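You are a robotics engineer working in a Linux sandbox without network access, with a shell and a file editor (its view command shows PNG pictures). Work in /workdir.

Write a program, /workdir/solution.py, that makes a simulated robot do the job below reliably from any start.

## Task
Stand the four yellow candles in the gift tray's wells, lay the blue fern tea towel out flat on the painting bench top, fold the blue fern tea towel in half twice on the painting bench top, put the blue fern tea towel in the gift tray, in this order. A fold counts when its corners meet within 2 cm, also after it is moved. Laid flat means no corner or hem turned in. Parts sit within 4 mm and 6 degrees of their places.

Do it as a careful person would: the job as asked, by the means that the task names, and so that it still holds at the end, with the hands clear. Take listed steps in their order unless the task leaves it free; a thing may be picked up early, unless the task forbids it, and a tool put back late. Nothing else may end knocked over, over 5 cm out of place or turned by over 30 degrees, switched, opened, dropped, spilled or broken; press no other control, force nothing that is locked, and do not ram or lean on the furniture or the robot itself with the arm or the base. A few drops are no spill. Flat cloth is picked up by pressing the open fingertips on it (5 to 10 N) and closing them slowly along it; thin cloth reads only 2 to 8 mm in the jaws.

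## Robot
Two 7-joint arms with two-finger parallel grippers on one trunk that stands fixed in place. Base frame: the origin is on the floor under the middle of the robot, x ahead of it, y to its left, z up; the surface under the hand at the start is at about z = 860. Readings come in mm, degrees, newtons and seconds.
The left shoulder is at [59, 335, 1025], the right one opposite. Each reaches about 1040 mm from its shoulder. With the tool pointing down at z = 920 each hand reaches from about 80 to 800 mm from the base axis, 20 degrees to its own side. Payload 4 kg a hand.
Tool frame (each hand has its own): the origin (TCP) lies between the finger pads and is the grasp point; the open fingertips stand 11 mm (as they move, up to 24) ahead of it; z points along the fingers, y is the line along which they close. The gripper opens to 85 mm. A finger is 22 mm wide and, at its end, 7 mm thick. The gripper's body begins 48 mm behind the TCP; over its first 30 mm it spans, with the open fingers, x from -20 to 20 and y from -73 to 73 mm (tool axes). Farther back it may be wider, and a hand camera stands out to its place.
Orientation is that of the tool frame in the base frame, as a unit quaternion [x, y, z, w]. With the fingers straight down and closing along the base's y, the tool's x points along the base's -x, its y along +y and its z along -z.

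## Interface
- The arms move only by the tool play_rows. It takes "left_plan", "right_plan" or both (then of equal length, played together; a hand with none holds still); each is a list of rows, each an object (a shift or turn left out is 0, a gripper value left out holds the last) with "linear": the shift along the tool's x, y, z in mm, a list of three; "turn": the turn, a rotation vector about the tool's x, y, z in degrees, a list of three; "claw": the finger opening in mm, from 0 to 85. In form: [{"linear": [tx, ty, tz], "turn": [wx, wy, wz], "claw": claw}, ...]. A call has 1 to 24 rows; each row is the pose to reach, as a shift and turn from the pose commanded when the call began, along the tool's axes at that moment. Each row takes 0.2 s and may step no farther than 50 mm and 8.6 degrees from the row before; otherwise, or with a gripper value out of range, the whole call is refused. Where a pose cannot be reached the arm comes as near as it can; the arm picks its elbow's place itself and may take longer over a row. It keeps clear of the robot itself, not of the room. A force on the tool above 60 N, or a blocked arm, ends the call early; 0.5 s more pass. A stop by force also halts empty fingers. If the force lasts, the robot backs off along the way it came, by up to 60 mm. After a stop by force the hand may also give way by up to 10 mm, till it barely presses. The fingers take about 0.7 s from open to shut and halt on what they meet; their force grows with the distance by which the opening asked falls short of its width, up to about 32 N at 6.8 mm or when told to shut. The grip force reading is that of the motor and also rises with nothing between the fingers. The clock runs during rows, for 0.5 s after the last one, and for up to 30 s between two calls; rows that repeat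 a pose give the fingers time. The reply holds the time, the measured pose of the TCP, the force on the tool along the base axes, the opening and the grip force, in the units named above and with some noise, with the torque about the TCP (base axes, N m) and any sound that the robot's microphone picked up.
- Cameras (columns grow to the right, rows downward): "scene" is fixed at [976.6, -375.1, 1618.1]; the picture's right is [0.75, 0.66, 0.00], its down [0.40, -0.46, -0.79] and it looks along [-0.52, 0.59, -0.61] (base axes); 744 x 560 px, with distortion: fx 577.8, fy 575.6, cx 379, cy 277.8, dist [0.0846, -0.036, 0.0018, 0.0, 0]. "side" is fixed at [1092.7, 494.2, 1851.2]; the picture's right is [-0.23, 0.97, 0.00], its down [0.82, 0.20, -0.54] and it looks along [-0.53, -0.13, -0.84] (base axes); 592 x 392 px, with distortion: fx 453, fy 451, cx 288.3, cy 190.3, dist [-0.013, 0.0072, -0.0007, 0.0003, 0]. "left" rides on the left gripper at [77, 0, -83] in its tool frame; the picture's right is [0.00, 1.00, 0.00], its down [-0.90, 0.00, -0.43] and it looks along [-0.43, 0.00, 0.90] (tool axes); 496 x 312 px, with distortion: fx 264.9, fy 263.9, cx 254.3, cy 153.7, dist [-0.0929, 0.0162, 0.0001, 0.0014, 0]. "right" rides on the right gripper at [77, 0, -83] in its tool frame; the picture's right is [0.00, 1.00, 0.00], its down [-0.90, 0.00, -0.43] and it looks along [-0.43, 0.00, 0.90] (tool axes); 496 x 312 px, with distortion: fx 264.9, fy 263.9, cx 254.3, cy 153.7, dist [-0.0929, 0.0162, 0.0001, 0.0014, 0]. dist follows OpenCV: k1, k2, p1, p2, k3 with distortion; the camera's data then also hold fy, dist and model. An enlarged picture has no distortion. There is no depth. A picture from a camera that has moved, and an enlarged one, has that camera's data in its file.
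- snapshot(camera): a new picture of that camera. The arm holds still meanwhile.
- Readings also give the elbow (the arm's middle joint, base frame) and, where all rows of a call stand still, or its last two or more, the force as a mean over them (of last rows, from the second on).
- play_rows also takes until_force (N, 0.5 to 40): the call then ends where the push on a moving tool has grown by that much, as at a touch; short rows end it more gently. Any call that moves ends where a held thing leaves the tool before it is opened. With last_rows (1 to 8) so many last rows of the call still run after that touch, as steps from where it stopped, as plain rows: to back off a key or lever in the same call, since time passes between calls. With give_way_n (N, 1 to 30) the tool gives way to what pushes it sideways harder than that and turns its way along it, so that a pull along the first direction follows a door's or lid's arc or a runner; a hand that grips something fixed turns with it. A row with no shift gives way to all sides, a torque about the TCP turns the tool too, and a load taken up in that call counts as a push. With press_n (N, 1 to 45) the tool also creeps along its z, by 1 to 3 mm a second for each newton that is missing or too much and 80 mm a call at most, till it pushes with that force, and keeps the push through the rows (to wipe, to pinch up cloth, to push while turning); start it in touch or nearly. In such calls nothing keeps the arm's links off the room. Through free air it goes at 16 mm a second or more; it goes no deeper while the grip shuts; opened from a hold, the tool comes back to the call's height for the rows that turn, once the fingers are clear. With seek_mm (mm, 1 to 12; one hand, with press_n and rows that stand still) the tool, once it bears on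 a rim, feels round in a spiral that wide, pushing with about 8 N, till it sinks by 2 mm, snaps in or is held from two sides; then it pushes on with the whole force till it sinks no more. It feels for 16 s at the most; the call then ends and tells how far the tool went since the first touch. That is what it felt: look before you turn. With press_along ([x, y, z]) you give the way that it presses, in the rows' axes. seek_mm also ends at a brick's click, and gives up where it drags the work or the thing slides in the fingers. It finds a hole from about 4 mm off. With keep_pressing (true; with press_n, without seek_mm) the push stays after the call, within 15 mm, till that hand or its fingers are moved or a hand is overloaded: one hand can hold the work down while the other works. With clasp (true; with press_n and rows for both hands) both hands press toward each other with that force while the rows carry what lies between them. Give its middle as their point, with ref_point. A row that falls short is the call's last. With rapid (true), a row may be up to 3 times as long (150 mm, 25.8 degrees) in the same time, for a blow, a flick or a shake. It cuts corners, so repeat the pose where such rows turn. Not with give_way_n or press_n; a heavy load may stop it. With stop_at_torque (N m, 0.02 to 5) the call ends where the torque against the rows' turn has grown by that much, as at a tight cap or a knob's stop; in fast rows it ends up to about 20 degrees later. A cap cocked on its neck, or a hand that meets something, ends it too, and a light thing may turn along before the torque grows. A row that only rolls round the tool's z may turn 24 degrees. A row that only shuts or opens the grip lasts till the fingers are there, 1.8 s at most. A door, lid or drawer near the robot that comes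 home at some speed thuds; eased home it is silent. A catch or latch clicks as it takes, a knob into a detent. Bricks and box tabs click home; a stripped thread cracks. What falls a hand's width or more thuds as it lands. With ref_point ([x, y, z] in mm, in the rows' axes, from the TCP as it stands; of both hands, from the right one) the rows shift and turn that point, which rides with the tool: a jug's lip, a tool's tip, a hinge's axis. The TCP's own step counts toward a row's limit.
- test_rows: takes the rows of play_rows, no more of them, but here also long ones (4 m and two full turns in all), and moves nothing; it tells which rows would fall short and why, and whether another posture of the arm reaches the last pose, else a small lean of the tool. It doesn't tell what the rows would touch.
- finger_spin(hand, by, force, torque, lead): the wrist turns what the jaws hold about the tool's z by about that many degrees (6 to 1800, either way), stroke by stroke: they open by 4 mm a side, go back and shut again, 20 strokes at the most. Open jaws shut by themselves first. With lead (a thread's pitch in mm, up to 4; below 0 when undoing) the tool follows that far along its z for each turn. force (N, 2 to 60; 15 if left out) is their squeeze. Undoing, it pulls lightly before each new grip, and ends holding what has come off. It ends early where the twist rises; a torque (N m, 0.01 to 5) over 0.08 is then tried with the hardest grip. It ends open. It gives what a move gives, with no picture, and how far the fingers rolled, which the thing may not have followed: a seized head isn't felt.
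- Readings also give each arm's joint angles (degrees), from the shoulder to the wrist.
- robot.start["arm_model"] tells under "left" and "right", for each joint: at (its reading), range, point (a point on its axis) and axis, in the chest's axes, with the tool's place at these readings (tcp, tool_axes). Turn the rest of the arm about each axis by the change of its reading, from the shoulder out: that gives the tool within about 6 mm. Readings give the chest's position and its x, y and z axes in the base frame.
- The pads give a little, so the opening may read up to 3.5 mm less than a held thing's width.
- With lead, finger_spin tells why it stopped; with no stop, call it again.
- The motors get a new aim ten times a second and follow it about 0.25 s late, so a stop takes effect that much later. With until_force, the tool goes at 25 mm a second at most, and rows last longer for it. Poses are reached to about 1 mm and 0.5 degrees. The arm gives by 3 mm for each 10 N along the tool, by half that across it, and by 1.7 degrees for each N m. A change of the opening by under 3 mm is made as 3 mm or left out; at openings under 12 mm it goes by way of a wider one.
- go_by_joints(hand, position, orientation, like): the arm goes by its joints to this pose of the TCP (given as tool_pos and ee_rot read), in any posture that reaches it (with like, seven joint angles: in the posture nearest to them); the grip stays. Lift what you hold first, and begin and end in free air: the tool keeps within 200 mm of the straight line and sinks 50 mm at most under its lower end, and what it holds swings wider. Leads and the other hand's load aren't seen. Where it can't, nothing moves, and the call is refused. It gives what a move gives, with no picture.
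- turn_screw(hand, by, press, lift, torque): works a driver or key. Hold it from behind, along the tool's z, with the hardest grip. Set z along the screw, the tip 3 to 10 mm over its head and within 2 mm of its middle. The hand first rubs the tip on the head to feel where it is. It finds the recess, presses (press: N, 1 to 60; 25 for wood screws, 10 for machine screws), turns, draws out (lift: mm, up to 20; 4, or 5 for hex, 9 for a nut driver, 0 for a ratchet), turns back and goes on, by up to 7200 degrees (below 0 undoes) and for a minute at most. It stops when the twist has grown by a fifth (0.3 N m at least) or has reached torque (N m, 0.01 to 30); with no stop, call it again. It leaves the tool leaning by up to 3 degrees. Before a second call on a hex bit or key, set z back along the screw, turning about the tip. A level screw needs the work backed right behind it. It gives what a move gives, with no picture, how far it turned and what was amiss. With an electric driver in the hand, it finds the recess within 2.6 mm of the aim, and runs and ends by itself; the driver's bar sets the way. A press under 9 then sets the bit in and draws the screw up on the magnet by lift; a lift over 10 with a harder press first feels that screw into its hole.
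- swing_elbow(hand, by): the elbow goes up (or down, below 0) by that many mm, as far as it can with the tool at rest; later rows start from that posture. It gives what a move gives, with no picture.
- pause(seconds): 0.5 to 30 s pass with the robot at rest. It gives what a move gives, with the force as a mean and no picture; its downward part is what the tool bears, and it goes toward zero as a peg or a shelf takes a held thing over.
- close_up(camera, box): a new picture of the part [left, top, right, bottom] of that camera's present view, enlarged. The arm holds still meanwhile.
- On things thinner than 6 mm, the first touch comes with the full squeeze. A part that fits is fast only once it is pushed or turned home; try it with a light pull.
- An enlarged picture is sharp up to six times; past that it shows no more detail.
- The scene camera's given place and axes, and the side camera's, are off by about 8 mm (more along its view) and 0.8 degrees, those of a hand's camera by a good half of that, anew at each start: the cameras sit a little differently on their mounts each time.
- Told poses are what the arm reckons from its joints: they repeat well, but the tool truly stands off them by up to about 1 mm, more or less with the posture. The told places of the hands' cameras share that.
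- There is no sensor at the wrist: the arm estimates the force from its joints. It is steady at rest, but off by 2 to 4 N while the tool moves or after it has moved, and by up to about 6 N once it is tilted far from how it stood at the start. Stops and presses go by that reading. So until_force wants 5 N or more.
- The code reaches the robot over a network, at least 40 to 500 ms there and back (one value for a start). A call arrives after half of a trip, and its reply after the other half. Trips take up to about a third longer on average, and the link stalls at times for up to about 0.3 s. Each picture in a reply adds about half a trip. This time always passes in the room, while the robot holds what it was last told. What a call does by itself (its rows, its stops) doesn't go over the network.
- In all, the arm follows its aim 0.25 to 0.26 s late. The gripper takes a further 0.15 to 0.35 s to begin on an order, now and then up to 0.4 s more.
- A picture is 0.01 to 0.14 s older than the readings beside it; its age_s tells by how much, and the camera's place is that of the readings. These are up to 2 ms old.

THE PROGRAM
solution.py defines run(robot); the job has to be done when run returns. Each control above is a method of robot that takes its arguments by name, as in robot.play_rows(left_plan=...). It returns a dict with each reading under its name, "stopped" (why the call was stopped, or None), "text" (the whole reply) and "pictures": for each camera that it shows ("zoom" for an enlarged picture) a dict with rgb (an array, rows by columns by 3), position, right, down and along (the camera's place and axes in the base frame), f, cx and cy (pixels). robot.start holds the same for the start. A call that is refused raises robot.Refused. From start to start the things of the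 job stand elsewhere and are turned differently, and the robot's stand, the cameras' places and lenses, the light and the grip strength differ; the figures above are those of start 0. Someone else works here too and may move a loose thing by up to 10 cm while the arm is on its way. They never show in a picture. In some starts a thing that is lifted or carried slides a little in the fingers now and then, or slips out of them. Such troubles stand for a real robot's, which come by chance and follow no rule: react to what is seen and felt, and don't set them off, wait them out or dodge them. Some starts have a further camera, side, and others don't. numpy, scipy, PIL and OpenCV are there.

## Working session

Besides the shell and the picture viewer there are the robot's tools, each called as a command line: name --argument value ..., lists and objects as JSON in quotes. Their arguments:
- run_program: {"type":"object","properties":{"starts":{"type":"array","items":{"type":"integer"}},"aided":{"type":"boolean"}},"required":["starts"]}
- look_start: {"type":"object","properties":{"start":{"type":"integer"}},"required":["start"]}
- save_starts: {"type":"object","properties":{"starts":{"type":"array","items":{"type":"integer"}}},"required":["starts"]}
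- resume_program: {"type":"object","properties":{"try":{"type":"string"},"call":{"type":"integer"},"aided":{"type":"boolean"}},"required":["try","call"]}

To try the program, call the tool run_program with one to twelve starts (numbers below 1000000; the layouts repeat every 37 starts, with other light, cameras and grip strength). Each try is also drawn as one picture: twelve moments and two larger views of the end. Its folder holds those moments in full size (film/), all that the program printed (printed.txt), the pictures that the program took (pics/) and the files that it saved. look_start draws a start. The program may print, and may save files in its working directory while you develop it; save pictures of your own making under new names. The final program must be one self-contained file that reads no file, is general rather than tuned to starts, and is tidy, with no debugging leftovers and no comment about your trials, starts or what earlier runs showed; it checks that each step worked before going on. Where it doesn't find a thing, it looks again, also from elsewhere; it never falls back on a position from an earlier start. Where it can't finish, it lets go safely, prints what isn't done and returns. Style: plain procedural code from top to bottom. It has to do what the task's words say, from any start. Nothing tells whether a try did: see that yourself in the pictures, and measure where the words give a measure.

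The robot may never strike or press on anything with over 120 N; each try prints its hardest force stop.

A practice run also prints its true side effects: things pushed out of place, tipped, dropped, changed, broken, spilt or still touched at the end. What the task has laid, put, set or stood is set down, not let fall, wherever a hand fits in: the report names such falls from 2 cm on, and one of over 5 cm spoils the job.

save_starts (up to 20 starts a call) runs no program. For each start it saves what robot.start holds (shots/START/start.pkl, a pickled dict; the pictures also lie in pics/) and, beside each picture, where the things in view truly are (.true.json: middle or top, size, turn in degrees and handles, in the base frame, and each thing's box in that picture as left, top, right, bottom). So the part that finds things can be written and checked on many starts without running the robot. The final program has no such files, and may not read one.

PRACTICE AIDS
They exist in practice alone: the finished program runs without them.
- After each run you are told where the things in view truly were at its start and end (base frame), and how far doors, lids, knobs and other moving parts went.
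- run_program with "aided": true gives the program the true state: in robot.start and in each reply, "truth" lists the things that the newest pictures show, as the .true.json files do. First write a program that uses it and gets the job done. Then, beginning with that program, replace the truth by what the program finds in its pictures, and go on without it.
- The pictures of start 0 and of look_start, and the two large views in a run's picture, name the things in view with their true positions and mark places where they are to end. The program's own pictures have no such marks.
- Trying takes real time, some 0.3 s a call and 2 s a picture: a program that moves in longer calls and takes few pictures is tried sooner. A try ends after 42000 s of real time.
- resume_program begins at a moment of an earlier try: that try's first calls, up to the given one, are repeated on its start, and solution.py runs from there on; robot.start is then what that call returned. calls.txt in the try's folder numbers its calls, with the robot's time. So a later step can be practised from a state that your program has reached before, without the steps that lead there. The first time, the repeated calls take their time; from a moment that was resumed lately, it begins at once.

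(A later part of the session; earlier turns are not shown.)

```bash
cd /workdir; cat src/f_towel.py
```

```text
# ---------------------------------------------------------------- pinching cloth
# A hold is (point, yaw, cant). At a hem, the outer finger stands on the bench and gathers all layers; the cant,
# a lean toward the cloth, keeps it down there. With both fingers on the cloth only the top layer is taken.

# Strokes over a pleat: each point's distance ahead of where the pinch let go, its height, and the fingers' opening.
UNROLL = ((0.0, 36.0, 50.0), (-38.0, 36.0, 16.0), (-38.0, 9.0, 16.0), (-3.0, 9.0, 16.0), (10.0, 6.0, 16.0), (10.0, 36.0, 16.0))
FLATTEN = ((-20.0, 36.0, 16.0), (-20.0, 13.0, 16.0), (3.0, 10.0, 16.0), (15.0, 3.0, 16.0))
WIPE = ((10.0, 9.0, 30.0), (30.0, 7.0, 30.0), (42.0, 3.0, 30.0))


def lean_for(hand, point, yaw):
    """The least lean about the fingers' closing line with which the hand reaches this point of the bench."""
    way = along(yaw) * np.sign(along(yaw) @ along(azimuth(hand, point)))
    lean = next((lean for lean in range(0, 40, 2) if reachable(hand, at(point, BENCH + 15.0), lean * way)), 40.0)
    return lean * way


def on_cloth(hand, hold, height, claw=None):
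    """A waypoint with the fingertips' lowest edge this high over the hold."""
    point, yaw, cant = hold
    tilt = lean_for(hand, point, yaw)
    lean = np.linalg.norm(tilt)
    return to(at(point + unit(tilt) * min(lean, 8.0), BENCH + height + 11.0 * np.sin(np.radians(lean))), yaw, tilt + cant, claw)


def corner_hold(hand, corner, end, turn, top_only):
    """The cost and the hold with which this hand best takes a corner that is then carried to the end and turned by that much.

    The pleat is best along the long hem, with the camera outward."""
    hems = np.array([corner["long"], corner["short"]])
    pleats = [((1.0, 0.0), (22.0, 14.0), (0.0, 1.0), 6.0 * ("tip" in corner)), ((1.0, 1.0), (23.0, 23.0), (0.3, 0.3), 5.0 * ("tip" not in corner)),
              ((0.0, 1.0), (14.0, 22.0), (1.0, 0.0), 7.0), ((-1.0, 1.0), (14.0, 14.0), (0.7, 0.7), 9.0)]
    holds = []
    for way, insets, inward, cost in pleats:
        point = corner["place"] + (insets + 17.0 * top_only * np.array(inward)) @ hems
        for yaw, extra in ((heading(way @ hems) + 180.0, 0.0), (heading(way @ hems), 3.0)):
            yaw = near_yaw(hand, point, yaw)
            wound = max(abs(yaw - azimuth(hand, point)), abs(yaw + turn - azimuth(hand, end)))
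            lean = np.linalg.norm(lean_for(hand, point, yaw))
            extra += sum(15.0 for tried in state["tried"] if np.linalg.norm(tried - point) < 25.0)
            holds.append((cost + extra + 0.6 * lean + 1.5 * max(lean - 16.0, 0.0) + max(wound - 145.0, 0.0),
                          (point, yaw, 1.5 * (not top_only) * (inward @ hems))))
    return min(holds, key=lambda hold: hold[0])


def holding(hands=HANDS):
    return [hand for hand in hands if 0.6 < reading(hand, "finger_gap") < 25.0]


def check_hold(hands):
    if len(holding(hands)) < len(hands):
        raise Setback("the cloth is not in the fingers")


def hover(robot, holds, claw):
    """Bring the hands over their holds."""
    if len(holds) == 2:
        rise(robot, HANDS, 100.0)
        move(robot, {hand: on_cloth(hand, hold, 130.0, claw) for hand, hold in holds.items()})
    else:
        (hand, hold), = holds.items()
        come_to(robot, hand, on_cloth(hand, hold, 130.0, claw), hold[0])


def pinch(robot, holds, towel=None):
    """Press the open fingertips on the cloth, and shut them along it. Given a map, first sees that it still holds good."""
    state["tried"] += [hold[0] for hold in holds.values()]
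    hover(robot, holds, 50.0)
    hand = list(holds)[-1]
    if towel is not None:
        check_unmoved(robot, hand, towel, holds[hand][0])
    floor = 0.0 if towel is None else towel["level"] - BENCH - 2.0
    move(robot, {hand: [on_cloth(hand, hold, floor + height) for height in (25.0, 3.0)] for hand, hold in holds.items()})
    press_and_shut(robot, list(holds))


def press_and_shut(robot, hands):
    keep(robot.play_rows(**{hand + "_plan": [{}, {}, {}, {"claw": 0.0}] for hand in hands}, press_n=9.5))
    check_hold(hands)


def draw_taut(robot, widest):
    """Part the hands, to this width at the most, till the hem between them is taut. Returns the width to carry it with."""
    tips = np.array([pose_of(hand)[0] for hand in HANDS])
    check_hold(HANDS)
    move(robot, {hand: to(tips.mean(0) + SIDE[hand] * widest / 2 * unit(tips[0] - tips[1])) for hand in HANDS}, speed=14.0, until_force=5.5)
    check_hold(HANDS)
    return np.linalg.norm(pose_of("left")[0] - pose_of("right")[0]) - 5.0


def iron(robot, lines, level, strokes):
    """Stroke a hem down along each hand's line (a point and a way), and press it."""
    paths = {hand: [] for hand in lines}
    for hand, (point, way) in lines.items():
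        for ahead, height, claw in strokes:
            tip = at(point + ahead * way, level + height)
            slopes = np.abs(tool_axes(pose_of(hand)[1], within_reach(hand, tip, np.zeros(2)))[2, :2])
            paths[hand].append(to(tip + slopes @ [11.0, claw / 2 + 7.0] * UP, None, 0.0, claw))
    move(robot, paths, speed=70.0)
    keep(robot.play_rows(**{hand + "_plan": [{}] * 5 for hand in lines}, press_n=8.0))


def put_cloth_down(robot):
    """Bring what the hands hold in the air down on the place for spreading, and let go."""
    tips = {hand: pose_of(hand)[0] for hand in holding()}
    if any(tip[2] > BENCH + 30.0 or tip[0] < state["edge"] + 20.0 for tip in tips.values()):
        shift = state["place"] - np.mean(list(tips.values()), axis=0)[:2]
        heights = {hand: max(tip[2], BENCH + 120.0) for hand, tip in tips.items()}
        attempt(move, robot, {hand: [to(at(tip, heights[hand])), to(at(tip[:2] + shift - [40.0, 0.0], heights[hand]), None, 0.0),
                                     to(at(tip[:2] + shift + [110.0, 0.0], BENCH + 15.0))] for hand, tip in tips.items()}, within=80.0)
    narrow = [hand for hand in HANDS if reading(hand, "finger_gap") < 45.0]
    if narrow:
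        grip(robot, narrow, 60.0)


# ---------------------------------------------------------------- laying the towel flat

def fetch(robot, towel):
    """Take the towel by its middle from the tray or near it, and bring it back to the place for spreading."""
    wells, row, across = tray_axes()
    room = np.minimum(ndimage.distance_transform_edt(towel["cloth"]) * STEP, np.abs((towel["points"] - wells[:2]) @ across[:2]) - 50.0)
    hand, hold = state["tray hand"], (towel["points"][np.unravel_index(room.argmax(), room.shape)], heading(row), 0.0)
    hover(robot, {hand: hold}, 50.0)
    move(robot, {hand: on_cloth(hand, hold, 85.0)})
    touch_down(robot, hand, BENCH)
    press_and_shut(robot, [hand])
    move(robot, {hand: to(at(hold[0], BENCH + 430.0))}, within=80.0)
    put_cloth_down(robot)


def drag(robot, towel, corners, let_go, may_slide):
    """Draw a corner along the bench, so that the cloth opens behind it. Returns where it was left.

    A corner that lies the wrong way round for that is first lifted till the towel hangs free."""
    toward_tray = np.sign(state["tray side"][1])
    plans = []
    for way, lifted in [(toward_tray, True)] + ([(1.0, False), (-1.0, False)] if may_slide else []):
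        for corner in corners + pointed_tips(towel):
            turn = wrap(-90.0 * way - heading(corner["long"] + corner["short"]))
            hem_side = along(heading(corner["long"]) + turn)[0] * ("tip" not in corner)
            end = state["place"] + [-55.0 * hem_side, state["room"][way]]
            shoulder = SHOULDER["left" if way > 0 else "right"]
            end[0] = min(end[0], max(shoulder[0] + np.sqrt(max(690.0 ** 2 - (end[1] - shoulder[1]) ** 2, 0.0)), state["edge"] + 70.0))
            travel, lead = way * (np.array([end, corner["place"]]) - towel["middle"])[:, 1]
            worth = 50.0 * corner["score"]
            if not lifted:
                worth += 0.12 * min(travel, 400.0) + 0.4 * min(lead - 40.0, 0.0) - 0.1 * abs(turn) - 0.6 * max(abs(turn) - 70.0, 0.0)
            worth -= 25.0 * any(np.linalg.norm(corner["place"] - place) < 60.0 for place in let_go)
            worth -= 100.0 * (corner["place"][0] < state["edge"] + 10.0)
            top = at(state["place"] + [0.0, state["room"][way] - 480.0 * way], BENCH + 400.0)
            for hand in HANDS:
                cost, hold = corner_hold(hand, corner, end, turn, lifted and towel["open"] < 0.56)
                far = max(np.linalg.norm(end - SHOULDER[hand][:2]) - 700.0, 0.0)
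                far += 4.0 * lifted * max(np.linalg.norm((top - SHOULDER[hand])[:2]) - 650.0, 0.0)
                plans.append((worth - cost - 0.05 * far, hand, hold, turn, end, top if lifted else None))
    _, hand, hold, turn, end, top = max(plans, key=lambda plan: plan[0])
    pinch(robot, {hand: hold})
    point, yaw = hold[0], hold[1] + turn
    before = end - 130.0 * unit(end - (towel["middle"] if top is None else top[:2]))
    if top is None:
        path = [to(at(point + 40.0 * unit(before - point), BENCH + 60.0))]
    else:
        path = [to(at(point, BENCH + 90.0)), to(at((point + towel["middle"]) / 2, BENCH + 330.0)), to(top, yaw, 0.0)]
    outermost = max(point, end, key=lambda place: -SIDE[hand] * place[1])
    move(robot, {hand: path, other(hand): stand_by(other(hand), outermost)}, speed=200.0, within=60.0, idle=other(hand))
    move(robot, {hand: [to(at(before, BENCH + 55.0), yaw, 0.0), to(at(end, BENCH + 7.0), yaw, 0.0)]}, speed=200.0)
    grip(robot, [hand], 50.0)
    return [end]


def hem_pairs(towel, corners, let_go):
    """Pairs of places that may lie on one long hem, each with a measure of doubt."""
    tips = [tip for tip in pointed_tips(towel) if any(np.linalg.norm(tip["place"] - place) < 50.0 for place in let_go)
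            and all(np.linalg.norm(tip["place"] - corner["place"]) > 40.0 for corner in corners)]
    for corner in corners:
        end = hem_end(towel, corner)
        met = [second for second in corners if np.linalg.norm(second["place"] - end["place"]) < 30.0 and second["long"] @ end["long"] > 0.7]
        doubt = 0.25 * max(TOWEL_LENGTH - 10.0 - end["length"], 0.0) + 25.0 * (1.0 - corner["score"])
        if met:
            yield corner, met[0], doubt + 25.0 * (1.0 - met[0]["score"])
        elif end["length"] > 315.0:
            yield corner, end, doubt + 22.0
        for second in corners + tips:
            toward = second["place"] - corner["place"]
            if "tip" in second:
                hems = [along(heading(second["long"] + second["short"]) + side) for side in (45.0, -45.0)]
                long, short = sorted(hems, key=lambda way: way @ toward)
                second = dict(second, long=long, short=short)
            askew = abs(wrap(heading(corner["long"]) - heading(toward))) + abs(wrap(heading(second["long"]) - heading(-toward)))
            yield corner, second, 8.0 + 0.5 * askew + 25.0 * (2.0 - corner["score"] - max(second["score"], 0.7))


def ferns_between(towel, first, second):
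    """The white area, in square mm, along the line from one corner to the other. A long hem that lies on top has none."""
    hem = second["place"] - first["place"]
    inward = along(heading(hem) + 90.0)
    offsets = towel["points"][towel["white"]] - first["place"]
    u, v = offsets @ unit(hem), offsets @ inward * np.sign(inward @ (first["short"] + second["short"]))
    return np.sum((u > 45.0) & (u < np.linalg.norm(hem) - 45.0) & (v > 0.0) & (v < 16.0)) * STEP ** 2


def long_hem(towel, corners, let_go):
    """How both hands best take one long hem: each hand's hold and turn. None where no such hem shows."""
    plans = []
    for *pair, doubt in hem_pairs(towel, [corner for corner in corners if corner["score"] > 0.6], let_go):
        pair = dict(zip(HANDS, sorted(pair, key=lambda corner: -corner["place"][1])))
        hem = pair["left"]["place"] - pair["right"]["place"]
        if not 255.0 < np.linalg.norm(hem) < 465.0 or hem[1] < 140.0:
            continue
        doubt += 25.0 * all(any(np.linalg.norm(corner["place"] - place) < 60.0 for place in let_go) for corner in pair.values())
        doubt += np.clip(0.05 * (ferns_between(towel, *pair.values()) - 120.0), 0.0, 40.0)
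        holds = {}
        for hand, corner in pair.items():
            turn = wrap(-90.0 * SIDE[hand] - heading(corner["long"]))
            cost, hold = corner_hold(hand, corner, state["place"] + [0.0, SIDE[hand] * 180.0], turn, 0.46 < towel["open"] < 0.56)
            doubt += 0.7 * cost + 100.0 * (hold[0][0] < state["edge"] + 16.0)
            holds[hand] = hold, turn
        plans.append((doubt, holds))
    doubt, holds = min(plans, key=lambda plan: plan[0], default=(np.inf, None))
    return holds if doubt < 72.0 else None


def lay(robot, holds):
    """Hang the towel taut from both hands, and draw it over the bench's near edge onto the top. Returns where they left it."""
    edge, middle = state["edge"], state["place"][1]
    points = {hand: hold[0] for hand, (hold, _) in holds.items()}

    def both(*places):
        return {hand: [to([edge + ahead, middle + SIDE[hand] * width / 2, BENCH + height], hold[1] + turn, 0.0)
                       for ahead, width, height in places] for hand, (hold, turn) in holds.items()}

    pinch(robot, {hand: hold for hand, (hold, _) in holds.items()})
    width = np.clip(0.93 * np.linalg.norm(points["left"] - points["right"]), 205.0, 360.0)
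    move(robot, {hand: [to(at(points[hand], BENCH + 60.0)), *path] for hand, path in both((100.0, width, 270.0)).items()})
    width = draw_taut(robot, 430.0)
    move(robot, both((-40.0, width, 280.0), (-40.0, width, 110.0), (30.0, width, 60.0), (190.0, width, 35.0), (260.0, width, 6.0)), speed=200.0)
    tips = {hand: pose_of(hand)[0][:2] + [0.0, 5.0 * SIDE[hand]] for hand in HANDS}
    grip(robot, HANDS, 50.0)
    iron(robot, {hand: (tip, along(0.0)) for hand, tip in tips.items()}, BENCH + 1.0, UNROLL + FLATTEN)
    return [tip + [PLEAT, 0.0] for tip in tips.values()]


def spread_corners(towel, corners):
    """Where the towel lies spread and square to the robot: its near and its far pair of corners, left first. Otherwise None."""
    corners = sorted([corner for corner in corners if corner["score"] > 0.6][:4], key=lambda corner: -corner["place"][1])
    if len(corners) < 4 or towel["open"] < 0.88:
        return None
    pairs = list(zip(*(sorted(side, key=lambda corner: corner["place"][0]) for side in (corners[:2], corners[2:]))))
    near, far = np.array([[corner["place"] for corner in pair] for pair in pairs])
    if np.linalg.norm(far - near, axis=1).min() < TOWEL_WIDTH - 18.0 or abs(heading(near[0] + far[0] - near[1] - far[1]) - 90.0) > 20.0:
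        return None
    return pairs if near[:, 0].min() > state["edge"] + 12.0 else None


def unevenness(pair, opposite):
    """By how much a long hem or the short ones fall short of their lengths, or its corners of lying square and flat."""
    sides = [np.linalg.norm(a["place"] - b["place"]) for a, b in zip(pair, opposite)]
    return max(TOWEL_LENGTH - np.linalg.norm(pair[0]["place"] - pair[1]["place"]), np.ptp(sides) + 6.0, TOWEL_WIDTH + 8.0 - min(sides),
< truncated lines 261-308 >
..., (slides + 1) % 3, 0
            else:
                let_go, near, hoped = lay(robot, holds), state["place"], min(towel["open"] + 0.04, 0.93)
            state["tried"] = []
        except Setback as setback:
            print("Spreading the towel again:", setback)
            put_cloth_down(robot)
    raise GiveUp("the towel would not lie flat")


def find_room(robot):
    """Choose the place on the bench for spreading and folding: beside the tray, where both hands reach."""
    way = np.sign(state["tray side"][1])
    hand = state["towel hand"] = "right" if way > 0 else "left"
    rise(robot, HANDS, 150.0)
    move(robot, {other(hand): parked(other(hand))}, within=150.0)
    state["edge"] = find_edge(robot, hand)
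    tray = way * tray_axes()[0][1]
    apart = np.clip(tray, 355.0, 627.0)
    state["place"] = np.array([state["edge"] + 160.0, way * (tray - apart)])
    state["room"] = {way: way * min(apart - 200.0, 330.0), -way: -way * 280.0}
    state["tried"] = []


# ---------------------------------------------------------------- folding the towel and putting it in the tray

ARC = ((0.06, 0.3), (0.28, 0.8), (0.55, 1.0), (0.8, 0.62), (0.95, 0.22), (1.0, 0.0))      # shares of a fold's length and height


def over_arc(starts, ends, way, low, height, arc):
    """Each hand's waypoints along a part of the arc from its start to its end, each a point and a heading.

    The hands come down leaning into the fold, so that the hem falls forward from them."""
    return {hand: [to(at(start + share * (ends[hand][0] - start), low + raised * height),
                      yaw + share * wrap(ends[hand][1] - yaw), -25.0 * share * way) for share, raised in arc]
            for hand, (start, yaw) in starts.items()}


def lay_down(robot, paths, way, level):
    """Follow the paths to the end of a fold, let go, and wipe the hem flat. Returns the lines that were wiped."""
    move(robot, paths, speed=150.0)
    check_hold(list(paths))
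    lines = {hand: (pose_of(hand)[0][:2], way) for hand in paths}
    grip(robot, list(paths), 30.0)
    iron(robot, lines, level, WIPE)
    return lines


def corner_near(robot, hand, place):
    """The place of the flat corner that this hand's camera sees near this one."""
    corners = towel_corners(towel_map(snapshot(robot, hand), place, 110.0))
    return next((corner["place"] for corner in corners if corner["score"] > 0.5 and np.linalg.norm(corner["place"] - place) < 60.0), place)


def fold_lengthwise(robot, towel, near, far):
    """With both hands, draw the towel nearer and fold its near long hem onto the far one. Returns the strip's middle and its way."""
    near, far = (np.array([corner["place"] for corner in pair]) for pair in (near, far))
    half = np.linalg.norm(near[0] - near[1]) / 2 - HOLD_IN

    def beside(hem, offset):
        way = unit(hem[0] - hem[1])
        return {hand: (hem.mean(0) + SIDE[hand] * half * way + offset * along(heading(way) - 90.0), heading(SIDE[hand] * way)) for hand in HANDS}

    ahead = unit((far - near).sum(0))
    holds = {hand: (*start, 1.5 * ahead) for hand, start in beside(near, 14.0).items()}
    pinch(robot, holds, towel)
    move(robot, {hand: to(at(hold[0], BENCH + 30.0)) for hand, hold in holds.items()}, speed=120.0)
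    half = max(draw_taut(robot, 2 * half + 26.0) / 2, half + 2.0)       # the middle of a slack hem flops back
    far = far - max(far[:, 0].min() - state["edge"] - 165.0, GATHER) * ahead
    starts = beside(far, PLEAT - TOWEL_WIDTH)
    move(robot, over_arc(starts, beside(far, -PLEAT), ahead, BENCH + 13.0, 80.0, ARC[:3]), speed=120.0)
    check_hold(HANDS)
    far = np.array([corner_near(robot, hand, place) for hand, place in zip(HANDS, far)])
    lay_down(robot, over_arc(starts, beside(far, -PLEAT), ahead, BENCH + 13.0, 80.0, ARC[3:]), ahead, BENCH + 2.0)
    return far.mean(0) - TOWEL_WIDTH / 4 * ahead, unit(far[0] - far[1])


def unfold(robot, middle, axes, size):
    """Lay the strip out again by the top layer of its far side, where its hems are."""
    lay(robot, {hand: ((middle + [SIDE[hand] * (size[0] / 2 - 22.0), size[1] / 2 - 32.0] @ axes, heading(SIDE[hand] * axes[0]), 0.0),
                       90.0 - heading(axes[0])) for hand in HANDS})


def fold_across(robot, towel, ends):
    """Fold the strip's end that is nearer to the tray onto its other end. Returns the middle and the way to the open end."""
    first, second = sorted(ends, key=lambda end: -end["place"] @ state["tray side"][:2])
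    point, way = first["place"] - 14.0 * first["out"], second["out"]
    end = second["place"] - (GATHER + PLEAT + 8.0) * way + [2.0, 0.0]
    hand = min(HANDS, key=lambda hand: np.linalg.norm([point, end] - SHOULDER[hand][:2], axis=1).max())
    side = 90.0 * np.sign(way[1])
    start = point, heading(-first["out"]) - side
    pinch(robot, {hand: (*start, -3.0 * first["out"])}, towel)
    move(robot, {other(hand): stand_by(other(hand), max(point, end, key=lambda place: -SIDE[hand] * place[1]))}, idle=other(hand))
    end = lay_down(robot, over_arc({hand: start}, {hand: (end, heading(way) - side)}, way, BENCH + 16.0, 120.0, ARC), way, BENCH + 5.0)[hand][0]
    rise(robot, [hand], 40.0)
    iron(robot, {hand: (end + (TOWEL_WIDTH / 4 - 13.0) * along(heading(way) - side), way)}, BENCH + 6.0, FLATTEN)
    return end + (PLEAT - TOWEL_LENGTH / 4) * way, way


def scoop_place(near):
    """The hand, and the point of the bench's edge near this one, with which the towel is best taken by its faces."""
    wells, _, across = tray_axes()
    plans = []
    for hand in HANDS:
        for y in near[1] + np.arange(-400.0, 400.0, 10.0):
            point = np.array([state["edge"], y, BENCH])
            wrist = point - WRIST_TO_TIP * tool_axes(0.0, SCOOP)[:, 2]
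            if (wells - point) @ across > 225.0 and reachable(hand, point, SCOOP, 270.0) and np.linalg.norm(wrist - SHOULDER[other(hand)]) > 190.0:
                far = max(np.linalg.norm(wells + 120.0 * across - SHOULDER[hand]) - 650.0, 0.0)
                plans.append((abs(y - near[1]) + 3.0 * far + 40.0 * (hand != state["tray hand"]), hand, point[:2]))
    return min(plans, key=lambda plan: plan[0])[1:]


def slide(robot, hand, towel, point, way, stop, turn):
    """Press on this point of the folded towel, whose open end is that way, and slide it to the stop with this turn."""
    yaw = min((near_yaw(hand, point, heading(side * way)) for side in (1.0, -1.0)),
              key=lambda yaw: max(abs(yaw - azimuth(hand, point)), abs(yaw + turn - azimuth(hand, stop))))
    hover(robot, {hand: (point, yaw, 0.0)}, 85.0)
    check_unmoved(robot, hand, towel, point)
    move(robot, {hand: [on_cloth(hand, (point, yaw, 0.0), towel["level"] - BENCH + height) for height in (15.0, -10.0)]})
    keep(robot.play_rows(**{hand + "_plan": [{}] * 4}, press_n=5.0))
    level = pose_of(hand)[0][2]
    move(robot, {hand: [to(at(point + 0.6 * (stop - point), level), yaw + turn, 0.0), to(at(stop, level))]}, speed=70.0, within=30.0, press_n=5.0)


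def scoop(robot, hand, point):
    """Pass one finger under the end that hangs over the edge at this point, raise it, and shut the other on it."""
    yaw = min((90.0, -90.0), key=lambda yaw: abs(wrap(yaw - azimuth(hand, point))))
    fingers = tool_axes(yaw, SCOOP)[:, 2]
    upward = np.array([-fingers[2], 0.0, fingers[0]])

    def lower_tip(back, height, claw):
        return to(at(point - [back, 0.0], BENCH + height) + 13.0 * (claw / 85.0) ** 3 * fingers + claw / 2 * upward, yaw, SCOOP, claw)

    come_to(robot, hand, lower_tip(65.0, 90.0, 85.0), point)
    move(robot, {hand: [lower_tip(60.0, -44.0, 85.0), lower_tip(25.0, -44.0, 85.0)]}, speed=150.0)
    move(robot, {hand: [lower_tip(2.0, -44.0, 85.0), *(lower_tip(2.0, -2.0, claw) for claw in (85.0, 70.0, 55.0, 40.0, 24.0))]}, speed=50.0)
    grip(robot, [hand], 0.0)
    check_hold([hand])


def lift(robot, hand):
    """Raise the scooped towel till it hangs over the bench, and see that all its layers are held."""
    tip, yaw, _ = pose_of(hand)
    move(robot, {hand: [to(at(tip + [10.0, 0.0, 0.0], BENCH + 70.0)), to(at(tip + [65.0, 0.0, 0.0], BENCH + 170.0), yaw, SCOOP / 2),
                        to(at(tip + [115.0, 0.0, 0.0], BENCH + 260.0), yaw, 0.0)]}, speed=150.0)
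    check_hold([hand])
    view = snapshot(robot, hand)
    if blue(view).sum(1).max() > 0.6 * view["matrix"][0, 0]:
        raise Setback("a layer of the towel hangs out")


def towel_goal():
    """The middle of the towel's place in the tray, and the way along it."""
    wells, row, across = tray_axes()
    return (wells + 120.0 * across)[:2], row[:2]


def tray_moved(view, finger_row):
    """Whether a candle's top is missing from its place, of those that neither the towel nor the fingers hide."""
    red, _, cool = tones(view)
    wrong = ((cool - red < 0.3) & (yellow(view) < 0.5)).astype(np.float32)
    wrong[int(finger_row):] = 0.0
    return any(sample(view, wrong, grid(well, 8.0, TRAY_FLOOR + CANDLE_LENGTH, 2.0)).mean() > 0.7 for well in state["wells"])


def put_in_tray(robot, hand):
    """Draw the hanging towel over the tray's far rim into its place."""
    turn = pose_of(hand)[1]
    for _ in range(3):
        goal, row = towel_goal()
        yaw = turn + heading(row)
        move(robot, {hand: to(at(goal + 165.0 * row, BENCH + 250.0), yaw, 0.0)}, speed=150.0)
        check_hold([hand])
        if not tray_moved(snapshot(robot, hand), state["finger row"][hand]):
            break
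        look_at_tray(robot, hand, laden=True)
    else:
        raise Setback("the tray is not where it was seen")
    end = goal - (TOWEL_LENGTH / 4 - OVERHANG - 8.0) * row
    lean = next((lean for lean in (40.0, 30.0, 20.0) if reachable(hand, at(end - 32.0 * row, TRAY_FLOOR), lean * row, 270.0)), 10.0)
    move(robot, {hand: [to(at(goal + ahead * row, BENCH + height), yaw, 0.0) for ahead, height in ((165.0, 185.0), (110.0, 140.0))]
                 + [to(at(end + ahead * row, TRAY_FLOOR + height), yaw, lean * row) for ahead, height in ((90.0, 70.0), (30.0, 32.0), (0.0, 14.0))]}, speed=100.0)
    grip(robot, [hand], 20.0)
    attempt(move, robot, {hand: [to(at(end - 32.0 * row, TRAY_FLOOR + 45.0)), to(at(end - 32.0 * row, BENCH + 120.0), yaw, 0.0)]}, speed=100.0)


def unfilled(towel, size):
    """The share of the rectangle round the towel that is bare."""
    return 1.0 - towel["open"] * TOWEL_LENGTH * TOWEL_WIDTH / size.prod()


def strip_flaw(towel, size, axes, ends):
    """Below 1 where the towel is folded once with its hems together: a full outline, and a straight, whole stripe at each end."""
    stripes = [max((end["bend"] - 3.5) / 3.0, abs(end["span"] - 126.5) / 7.5, (end["hem"] - STRIPE) / 5.5, abs(end["out"] @ axes[1]) / 0.1)
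               for end in ends]
    return max(abs(size[0] - TOWEL_LENGTH) / 12.0, (unfilled(towel, size) - 0.02) / 0.065, *stripes)


def packet_flaw(towel, size, end, overhanging):
    """Below 1 where the towel is folded twice with its corners together. An end that droops over the edge tells little."""
    stripe = max((end["bend"] - 3.5) / 6.5, abs(end["span"] - 129.0) / 12.0, (end["hem"] - STRIPE) / 15.0, abs(size[0] - 187.0) / 13.0)
    return max((unfilled(towel, size) - 0.02) / 0.08, stripe / (2.5 if overhanging else 1.0))


def pack_towel(robot):
    """Spread the towel, fold it twice and put it in the tray. What it looks like after each step decides the next one."""
    stage, allowed, nudges = "crumpled", 0.85, 0
    while state["reading"]["t"] < PATIENCE:
        try:
            if stage in ("crumpled", "spoilt"):
                flat, stage = lay_flat(robot, 2 * (stage == "spoilt")), "crumpled"
                (near, way), stage, allowed = fold_lengthwise(robot, *flat), "strip", allowed + 0.15
            if stage == "strip":
                towel = look_at_towel(robot, state["towel hand"], near, 400.0, BENCH + 3.0)
                near, axes, size = outline_box(towel, way)
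                ends = [striped_end(towel, near + side * size[0] / 2 * axes[0], side * axes[0]) for side in (1.0, -1.0)]
                if strip_flaw(towel, size, axes, ends) > allowed:
                    stage = "spoilt"
                    if abs(size[0] - TOWEL_LENGTH) < 25.0 and abs(axes[0][0]) < 0.3:
                        unfold(robot, near, axes, size)
                    continue
                (near, way), stage = fold_across(robot, towel, ends), "packet"
            if stage == "in the tray":
                towel = look_at_towel(robot, state["tray hand"], near, 330.0, TRAY_FLOOR + 6.0)
            else:
                towel = look_at_towel(robot, state["towel hand"], near, 300.0, BENCH + 5.0)
            near, (way, _), size = outline_box(towel, way)
            point = near + (TOWEL_LENGTH / 2 - size[0] / 2 - OVERHANG - INSET) * way
            goal, row = towel_goal()
            if packet_flaw(towel, size, striped_end(towel, near + size[0] / 2 * way, way), stage == "at the edge") > allowed:
                stage = "spoilt"
            elif stage == "in the tray":
                turn = wrap(heading(-row) - heading(way))
                if np.linalg.norm(near - goal) < 12.0 + 4.0 * nudges and abs(turn) < 6.0 + 2.0 * nudges:
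                    return
                nudges += 1
                slide(robot, state["tray hand"], towel, near, way, goal, turn)
                near, way = goal, -row
            elif stage == "packet" or abs(point[0] - INSET - state["edge"]) > 6.0 or abs(way[1]) > 0.12:
                hand, stop = scoop_place(point)
                slide(robot, hand, towel, point, way, stop + [INSET, 0.0], wrap(180.0 - heading(way)))
                near, way, stage = stop + [60.0, 0.0], along(180.0), "at the edge"
            else:
                hand = scoop_place(point)[0]
                scoop(robot, hand, np.array([state["edge"], point[1]]))
                stage = "spoilt"        # until it has been laid down
                lift(robot, hand)
                put_in_tray(robot, hand)
                near, way, stage = towel_goal()[0], -towel_goal()[1], "in the tray"
        except Setback as setback:
            print("Taking up the towel again:", setback)
            put_cloth_down(robot)
    raise GiveUp("its folds would not hold")


def run(robot):
    keep(robot.start)
    learn_lenses(robot)
    undone = "the candles are not all in their wells, and the towel is not folded and in the tray"
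    try:
        unwind_wrists(robot)
        survey(robot)
        share_out(robot)
        stand_candles(robot)
        undone = "the towel is not folded and in the tray"
        find_room(robot)
        pack_towel(robot)
        undone = "the candles are no longer all in their wells"
        stand_candles(robot)
    except (GiveUp, Setback) as trouble:
        print("Not done: %s (%s)." % (undone, trouble))
        if "place" in state:
            put_cloth_down(robot)
    attempt(rise, robot, HANDS, 200.0)
```

```bash
cd /workdir; sed -n 255,312p src/f_towel.py; cat dev/build.sh; cat dev/e10.py | head -120; cat dev/ed.py
```

```text
def unevenness(pair, opposite):
    """By how much a long hem or the short ones fall short of their lengths, or its corners of lying square and flat."""
    sides = [np.linalg.norm(a["place"] - b["place"]) for a, b in zip(pair, opposite)]
    return max(TOWEL_LENGTH - np.linalg.norm(pair[0]["place"] - pair[1]["place"]), np.ptp(sides) + 6.0, TOWEL_WIDTH + 8.0 - min(sides),
               300.0 * (1.0 - min(corner["score"] for corner in pair)))


def smooth(robot, pair):
    """Stroke both corners of a long hem outward, and draw them apart till it is straight."""
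    hem = pair[0]["place"] - pair[1]["place"]
    pull = max(TOWEL_LENGTH - np.linalg.norm(hem), 0.0) / 2 + 1.0

    def both(inset, height, shift=0.0):
        return {hand: on_cloth(hand, (corner["place"] + inset * (corner["long"] + corner["short"]) + SIDE[hand] * shift * unit(hem),
                                      heading(SIDE[hand] * hem), 0.0), height, 0.0) for hand, corner in zip(HANDS, pair)}

    rise(robot, HANDS, 100.0)
    move(robot, both(45.0, 110.0))
    move(robot, both(45.0, 9.0))
    move(robot, both(13.0, 5.0), speed=60.0)
    rows = {hand: row_to(hand, pose_of(hand)[0] + at(SIDE[hand] * pull * unit(hem), 0.0), tool_frame(hand)[1], None) for hand in HANDS}
    keep(robot.play_rows(**{hand + "_plan": [{}] * 5 + [{"linear": [share * shift for shift in row["linear"]]} for share in (0.25, 0.5, 0.75, 1.0)]
                            for hand, row in rows.items()}, press_n=5.0))


def lay_flat(robot, slides):
    """Spread the towel till it lies flat. Returns its map, and its near and far pair of corners."""
    let_go, near, hoped, allowed = [], state["towel"].mean(0)[:2], 0.0, 14.0
    strokes = stalls = 0
    while state["reading"]["t"] < PATIENCE:
        try:
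            towel = look_at_towel(robot, state["towel hand"], near)
            wells, _, across = tray_axes()
            if (wells[:2] - towel["middle"]) @ across[:2] < 170.0:
                fetch(robot, towel)
                near = state["place"]
                continue
            corners = towel_corners(towel)
            pairs = spread_corners(towel, corners)
            if pairs is not None:
                flaws = [unevenness(*pairs), unevenness(*pairs[::-1])]
                if towel["open"] > 0.965 and max(flaws) < allowed:
                    return towel, *pairs
                if strokes < 2:
                    strokes, allowed, near = strokes + 1, allowed + 1.5, towel["middle"]
                    smooth(robot, pairs[int(flaws[1] + 0.1 * (strokes == 1) > flaws[0])])
                    continue
            stalls, strokes, hoped = stalls + (towel["open"] < hoped), 0, 0.0
            holds = long_hem(towel, corners, let_go) if stalls < 2 else None
            if holds is None:
                let_go = drag(robot, towel, corners, let_go, stalls < 2 and (slides == 0 or slides < 2 and towel["open"] > 0.56))
                near, slides, stalls = let_go[0] + 200.0 * unit(state["place"] - let_go[0]), (slides + 1) % 3, 0
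            else:
                let_go, near, hoped = lay(robot, holds), state["place"], min(towel["open"] + 0.04, 0.93)
            state["tried"] = []
        except Setback as setback:
cd /workdir; cat src/[a-y]*.py dev/dbg.py dev/$1.py > solution.py; python3 -c "import solution"
trace('striped_end','mounting_error','outline_box','corner_near','strip_flaw','packet_flaw','unevenness','tray_moved','draw_taut','find_candle','scoop_place')
def gs(tag,hs): log(tag,*['%s z%.0f gap %.1f gf %.0f F%s'%(h[0],pose_of(h)[0][2]-860,reading(h,'finger_gap'),reading(h,'grasp_force'),reading(h,'force').round().astype(int).tolist()) for h in hs])
_pinch=pinch
def pinch(robot,holds,*a):
    log('pinch',fmt({h:v[:2] for h,v in holds.items()}))
    try: _pinch(robot,holds,*a)
    finally: gs('  shut',holds)
_look=look_at_towel
def look_at_towel(robot,hand,near,*a,**k):
    t=_look(robot,hand,near,*a,**k)
    log('SEE area %.3f'%t['open'],hand,fmt(state['error'][hand]),'level',t['level'])
    if 'truth' not in state: return t
    q=tcorners(robot,None)
    if t['open']<.3 and t['level']>863: log('  spread %.0f'%max(np.linalg.norm(a-b) for a,b in combinations(q,2)))
    elif t['level']>862.5: log('  pairs %.0f %.0f'%(np.linalg.norm(q[0]-q[1]),np.linalg.norm(q[2]-q[3])))
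    return t
_tc=towel_corners
def towel_corners(t):
    r=_tc(t); log('  seen',[(c['place'].round().astype(int).tolist(),round(c['score'],2)) for c in r if c['score']>.45]); return r
def mark(*names):
    for n in names:
        def mk(n,f):
            def w(*a,**k): log('DO',n); return f(*a,**k)
            return w
        globals()[n]=mk(n,globals()[n])
mark('smooth','lay','drag','fold_lengthwise','fold_across','slide','fetch','lift','scoop','put_in_tray','stand_up','put_in_well')
_mv=move
def move(robot,paths,*a,**k):
    r=_mv(robot,paths,*a,**k)
    if k.get('within')==60. and len(list(paths.values())[0])==3: log('  lifted')
    if k.get('speed')==50.: gs('  under',paths)
    return r
_ut=untwist
def untwist(robot,hand):
    j=reading(hand,'joint angles'); _ut(robot,hand)
    if abs(j[0])>120 or abs(j[2])>60: log('untwist',hand,fmt(j),fmt(reading(hand,'joint angles')))
_fr=find_room
def find_room(robot):
    tcandles(); _fr(robot); log('room',fmt(state['place']))
_fw=find_wells
def find_wells(v,n,*a):
    r=_fw(v,n,*a)
    if a==(200.,): log('  wells',None if r is None else fmt(r[0].mean(0)-state['wells'].mean(0)))
    return r
_li=lift
def lift(robot,hand):
    try: _li(robot,hand)
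    finally: gs('  hanging',[hand])
PATIENCE=800.
_run=run
def run(robot):
    import traceback
    try: _run(robot)
    except Exception: log('CRASH',traceback.format_exc()[-700:]); _print('CRASH')
    log('END')
A,B,C,D,E,F=['/workdir/src/'+n+'.py' for n in ('a_motion','b_camera','c_see','d_candles','e_cloth','f_towel')]
def sub(f,a,b):
    s=open(f).read(); assert s.count(a)==1,(f,s.count(a),a[:60]); open(f,'w').write(s.replace(a,b))
def cut(f,start,end,new):
    s=open(f).read(); i=s.index(start); j=s.index(end,i) if end else len(s); open(f,'w').write(s[:i]+new+s[j:])
```

```bash
cd /workdir; ls runs | tail -30; ls dev
```

```text
037_start34
037_start5
038_start34
039_start34
040_start34
041_start34
042_start39
042_start40
042_start43
042_start45
042_start46
042_start47
042_start49
042_start51
042_start53
042_start55
042_start56
042_start57
043_start58
043_start59
043_start60
043_start61
043_start62
043_start63
043_start64
043_start65
043_start66
043_start67
043_start74
043_start75
build.sh
c1.py
c2.py
c3.py
c4.py
c5.py
c6.py
c7.py
dbg.py
e1.py
e10.py
e11.py
e12.py
e2.py
e3.py
e4.py
e5.py
e6.py
e7.py
e8.py
e9.py
ed.py
fp.py
fv.py
geo.py
k1.py
k10.py
k11.py
k12.py
k13.py
k14.py
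k2.py
k3.py
k4.py
k5.py
k6.py
k7.py
k8.py
k9.py
lg.sh
lib0.py
lk.py
mont.py
off.py
pp.py
queue.txt
seq.py
smoke.py
sum.py
summ.py
summ.txt
summ2.py
v1.py
x1.py
x2.py
x3.py
x4.py
x5.py
x6.py
xlib.py
z.py
zm.py
zz.py
```

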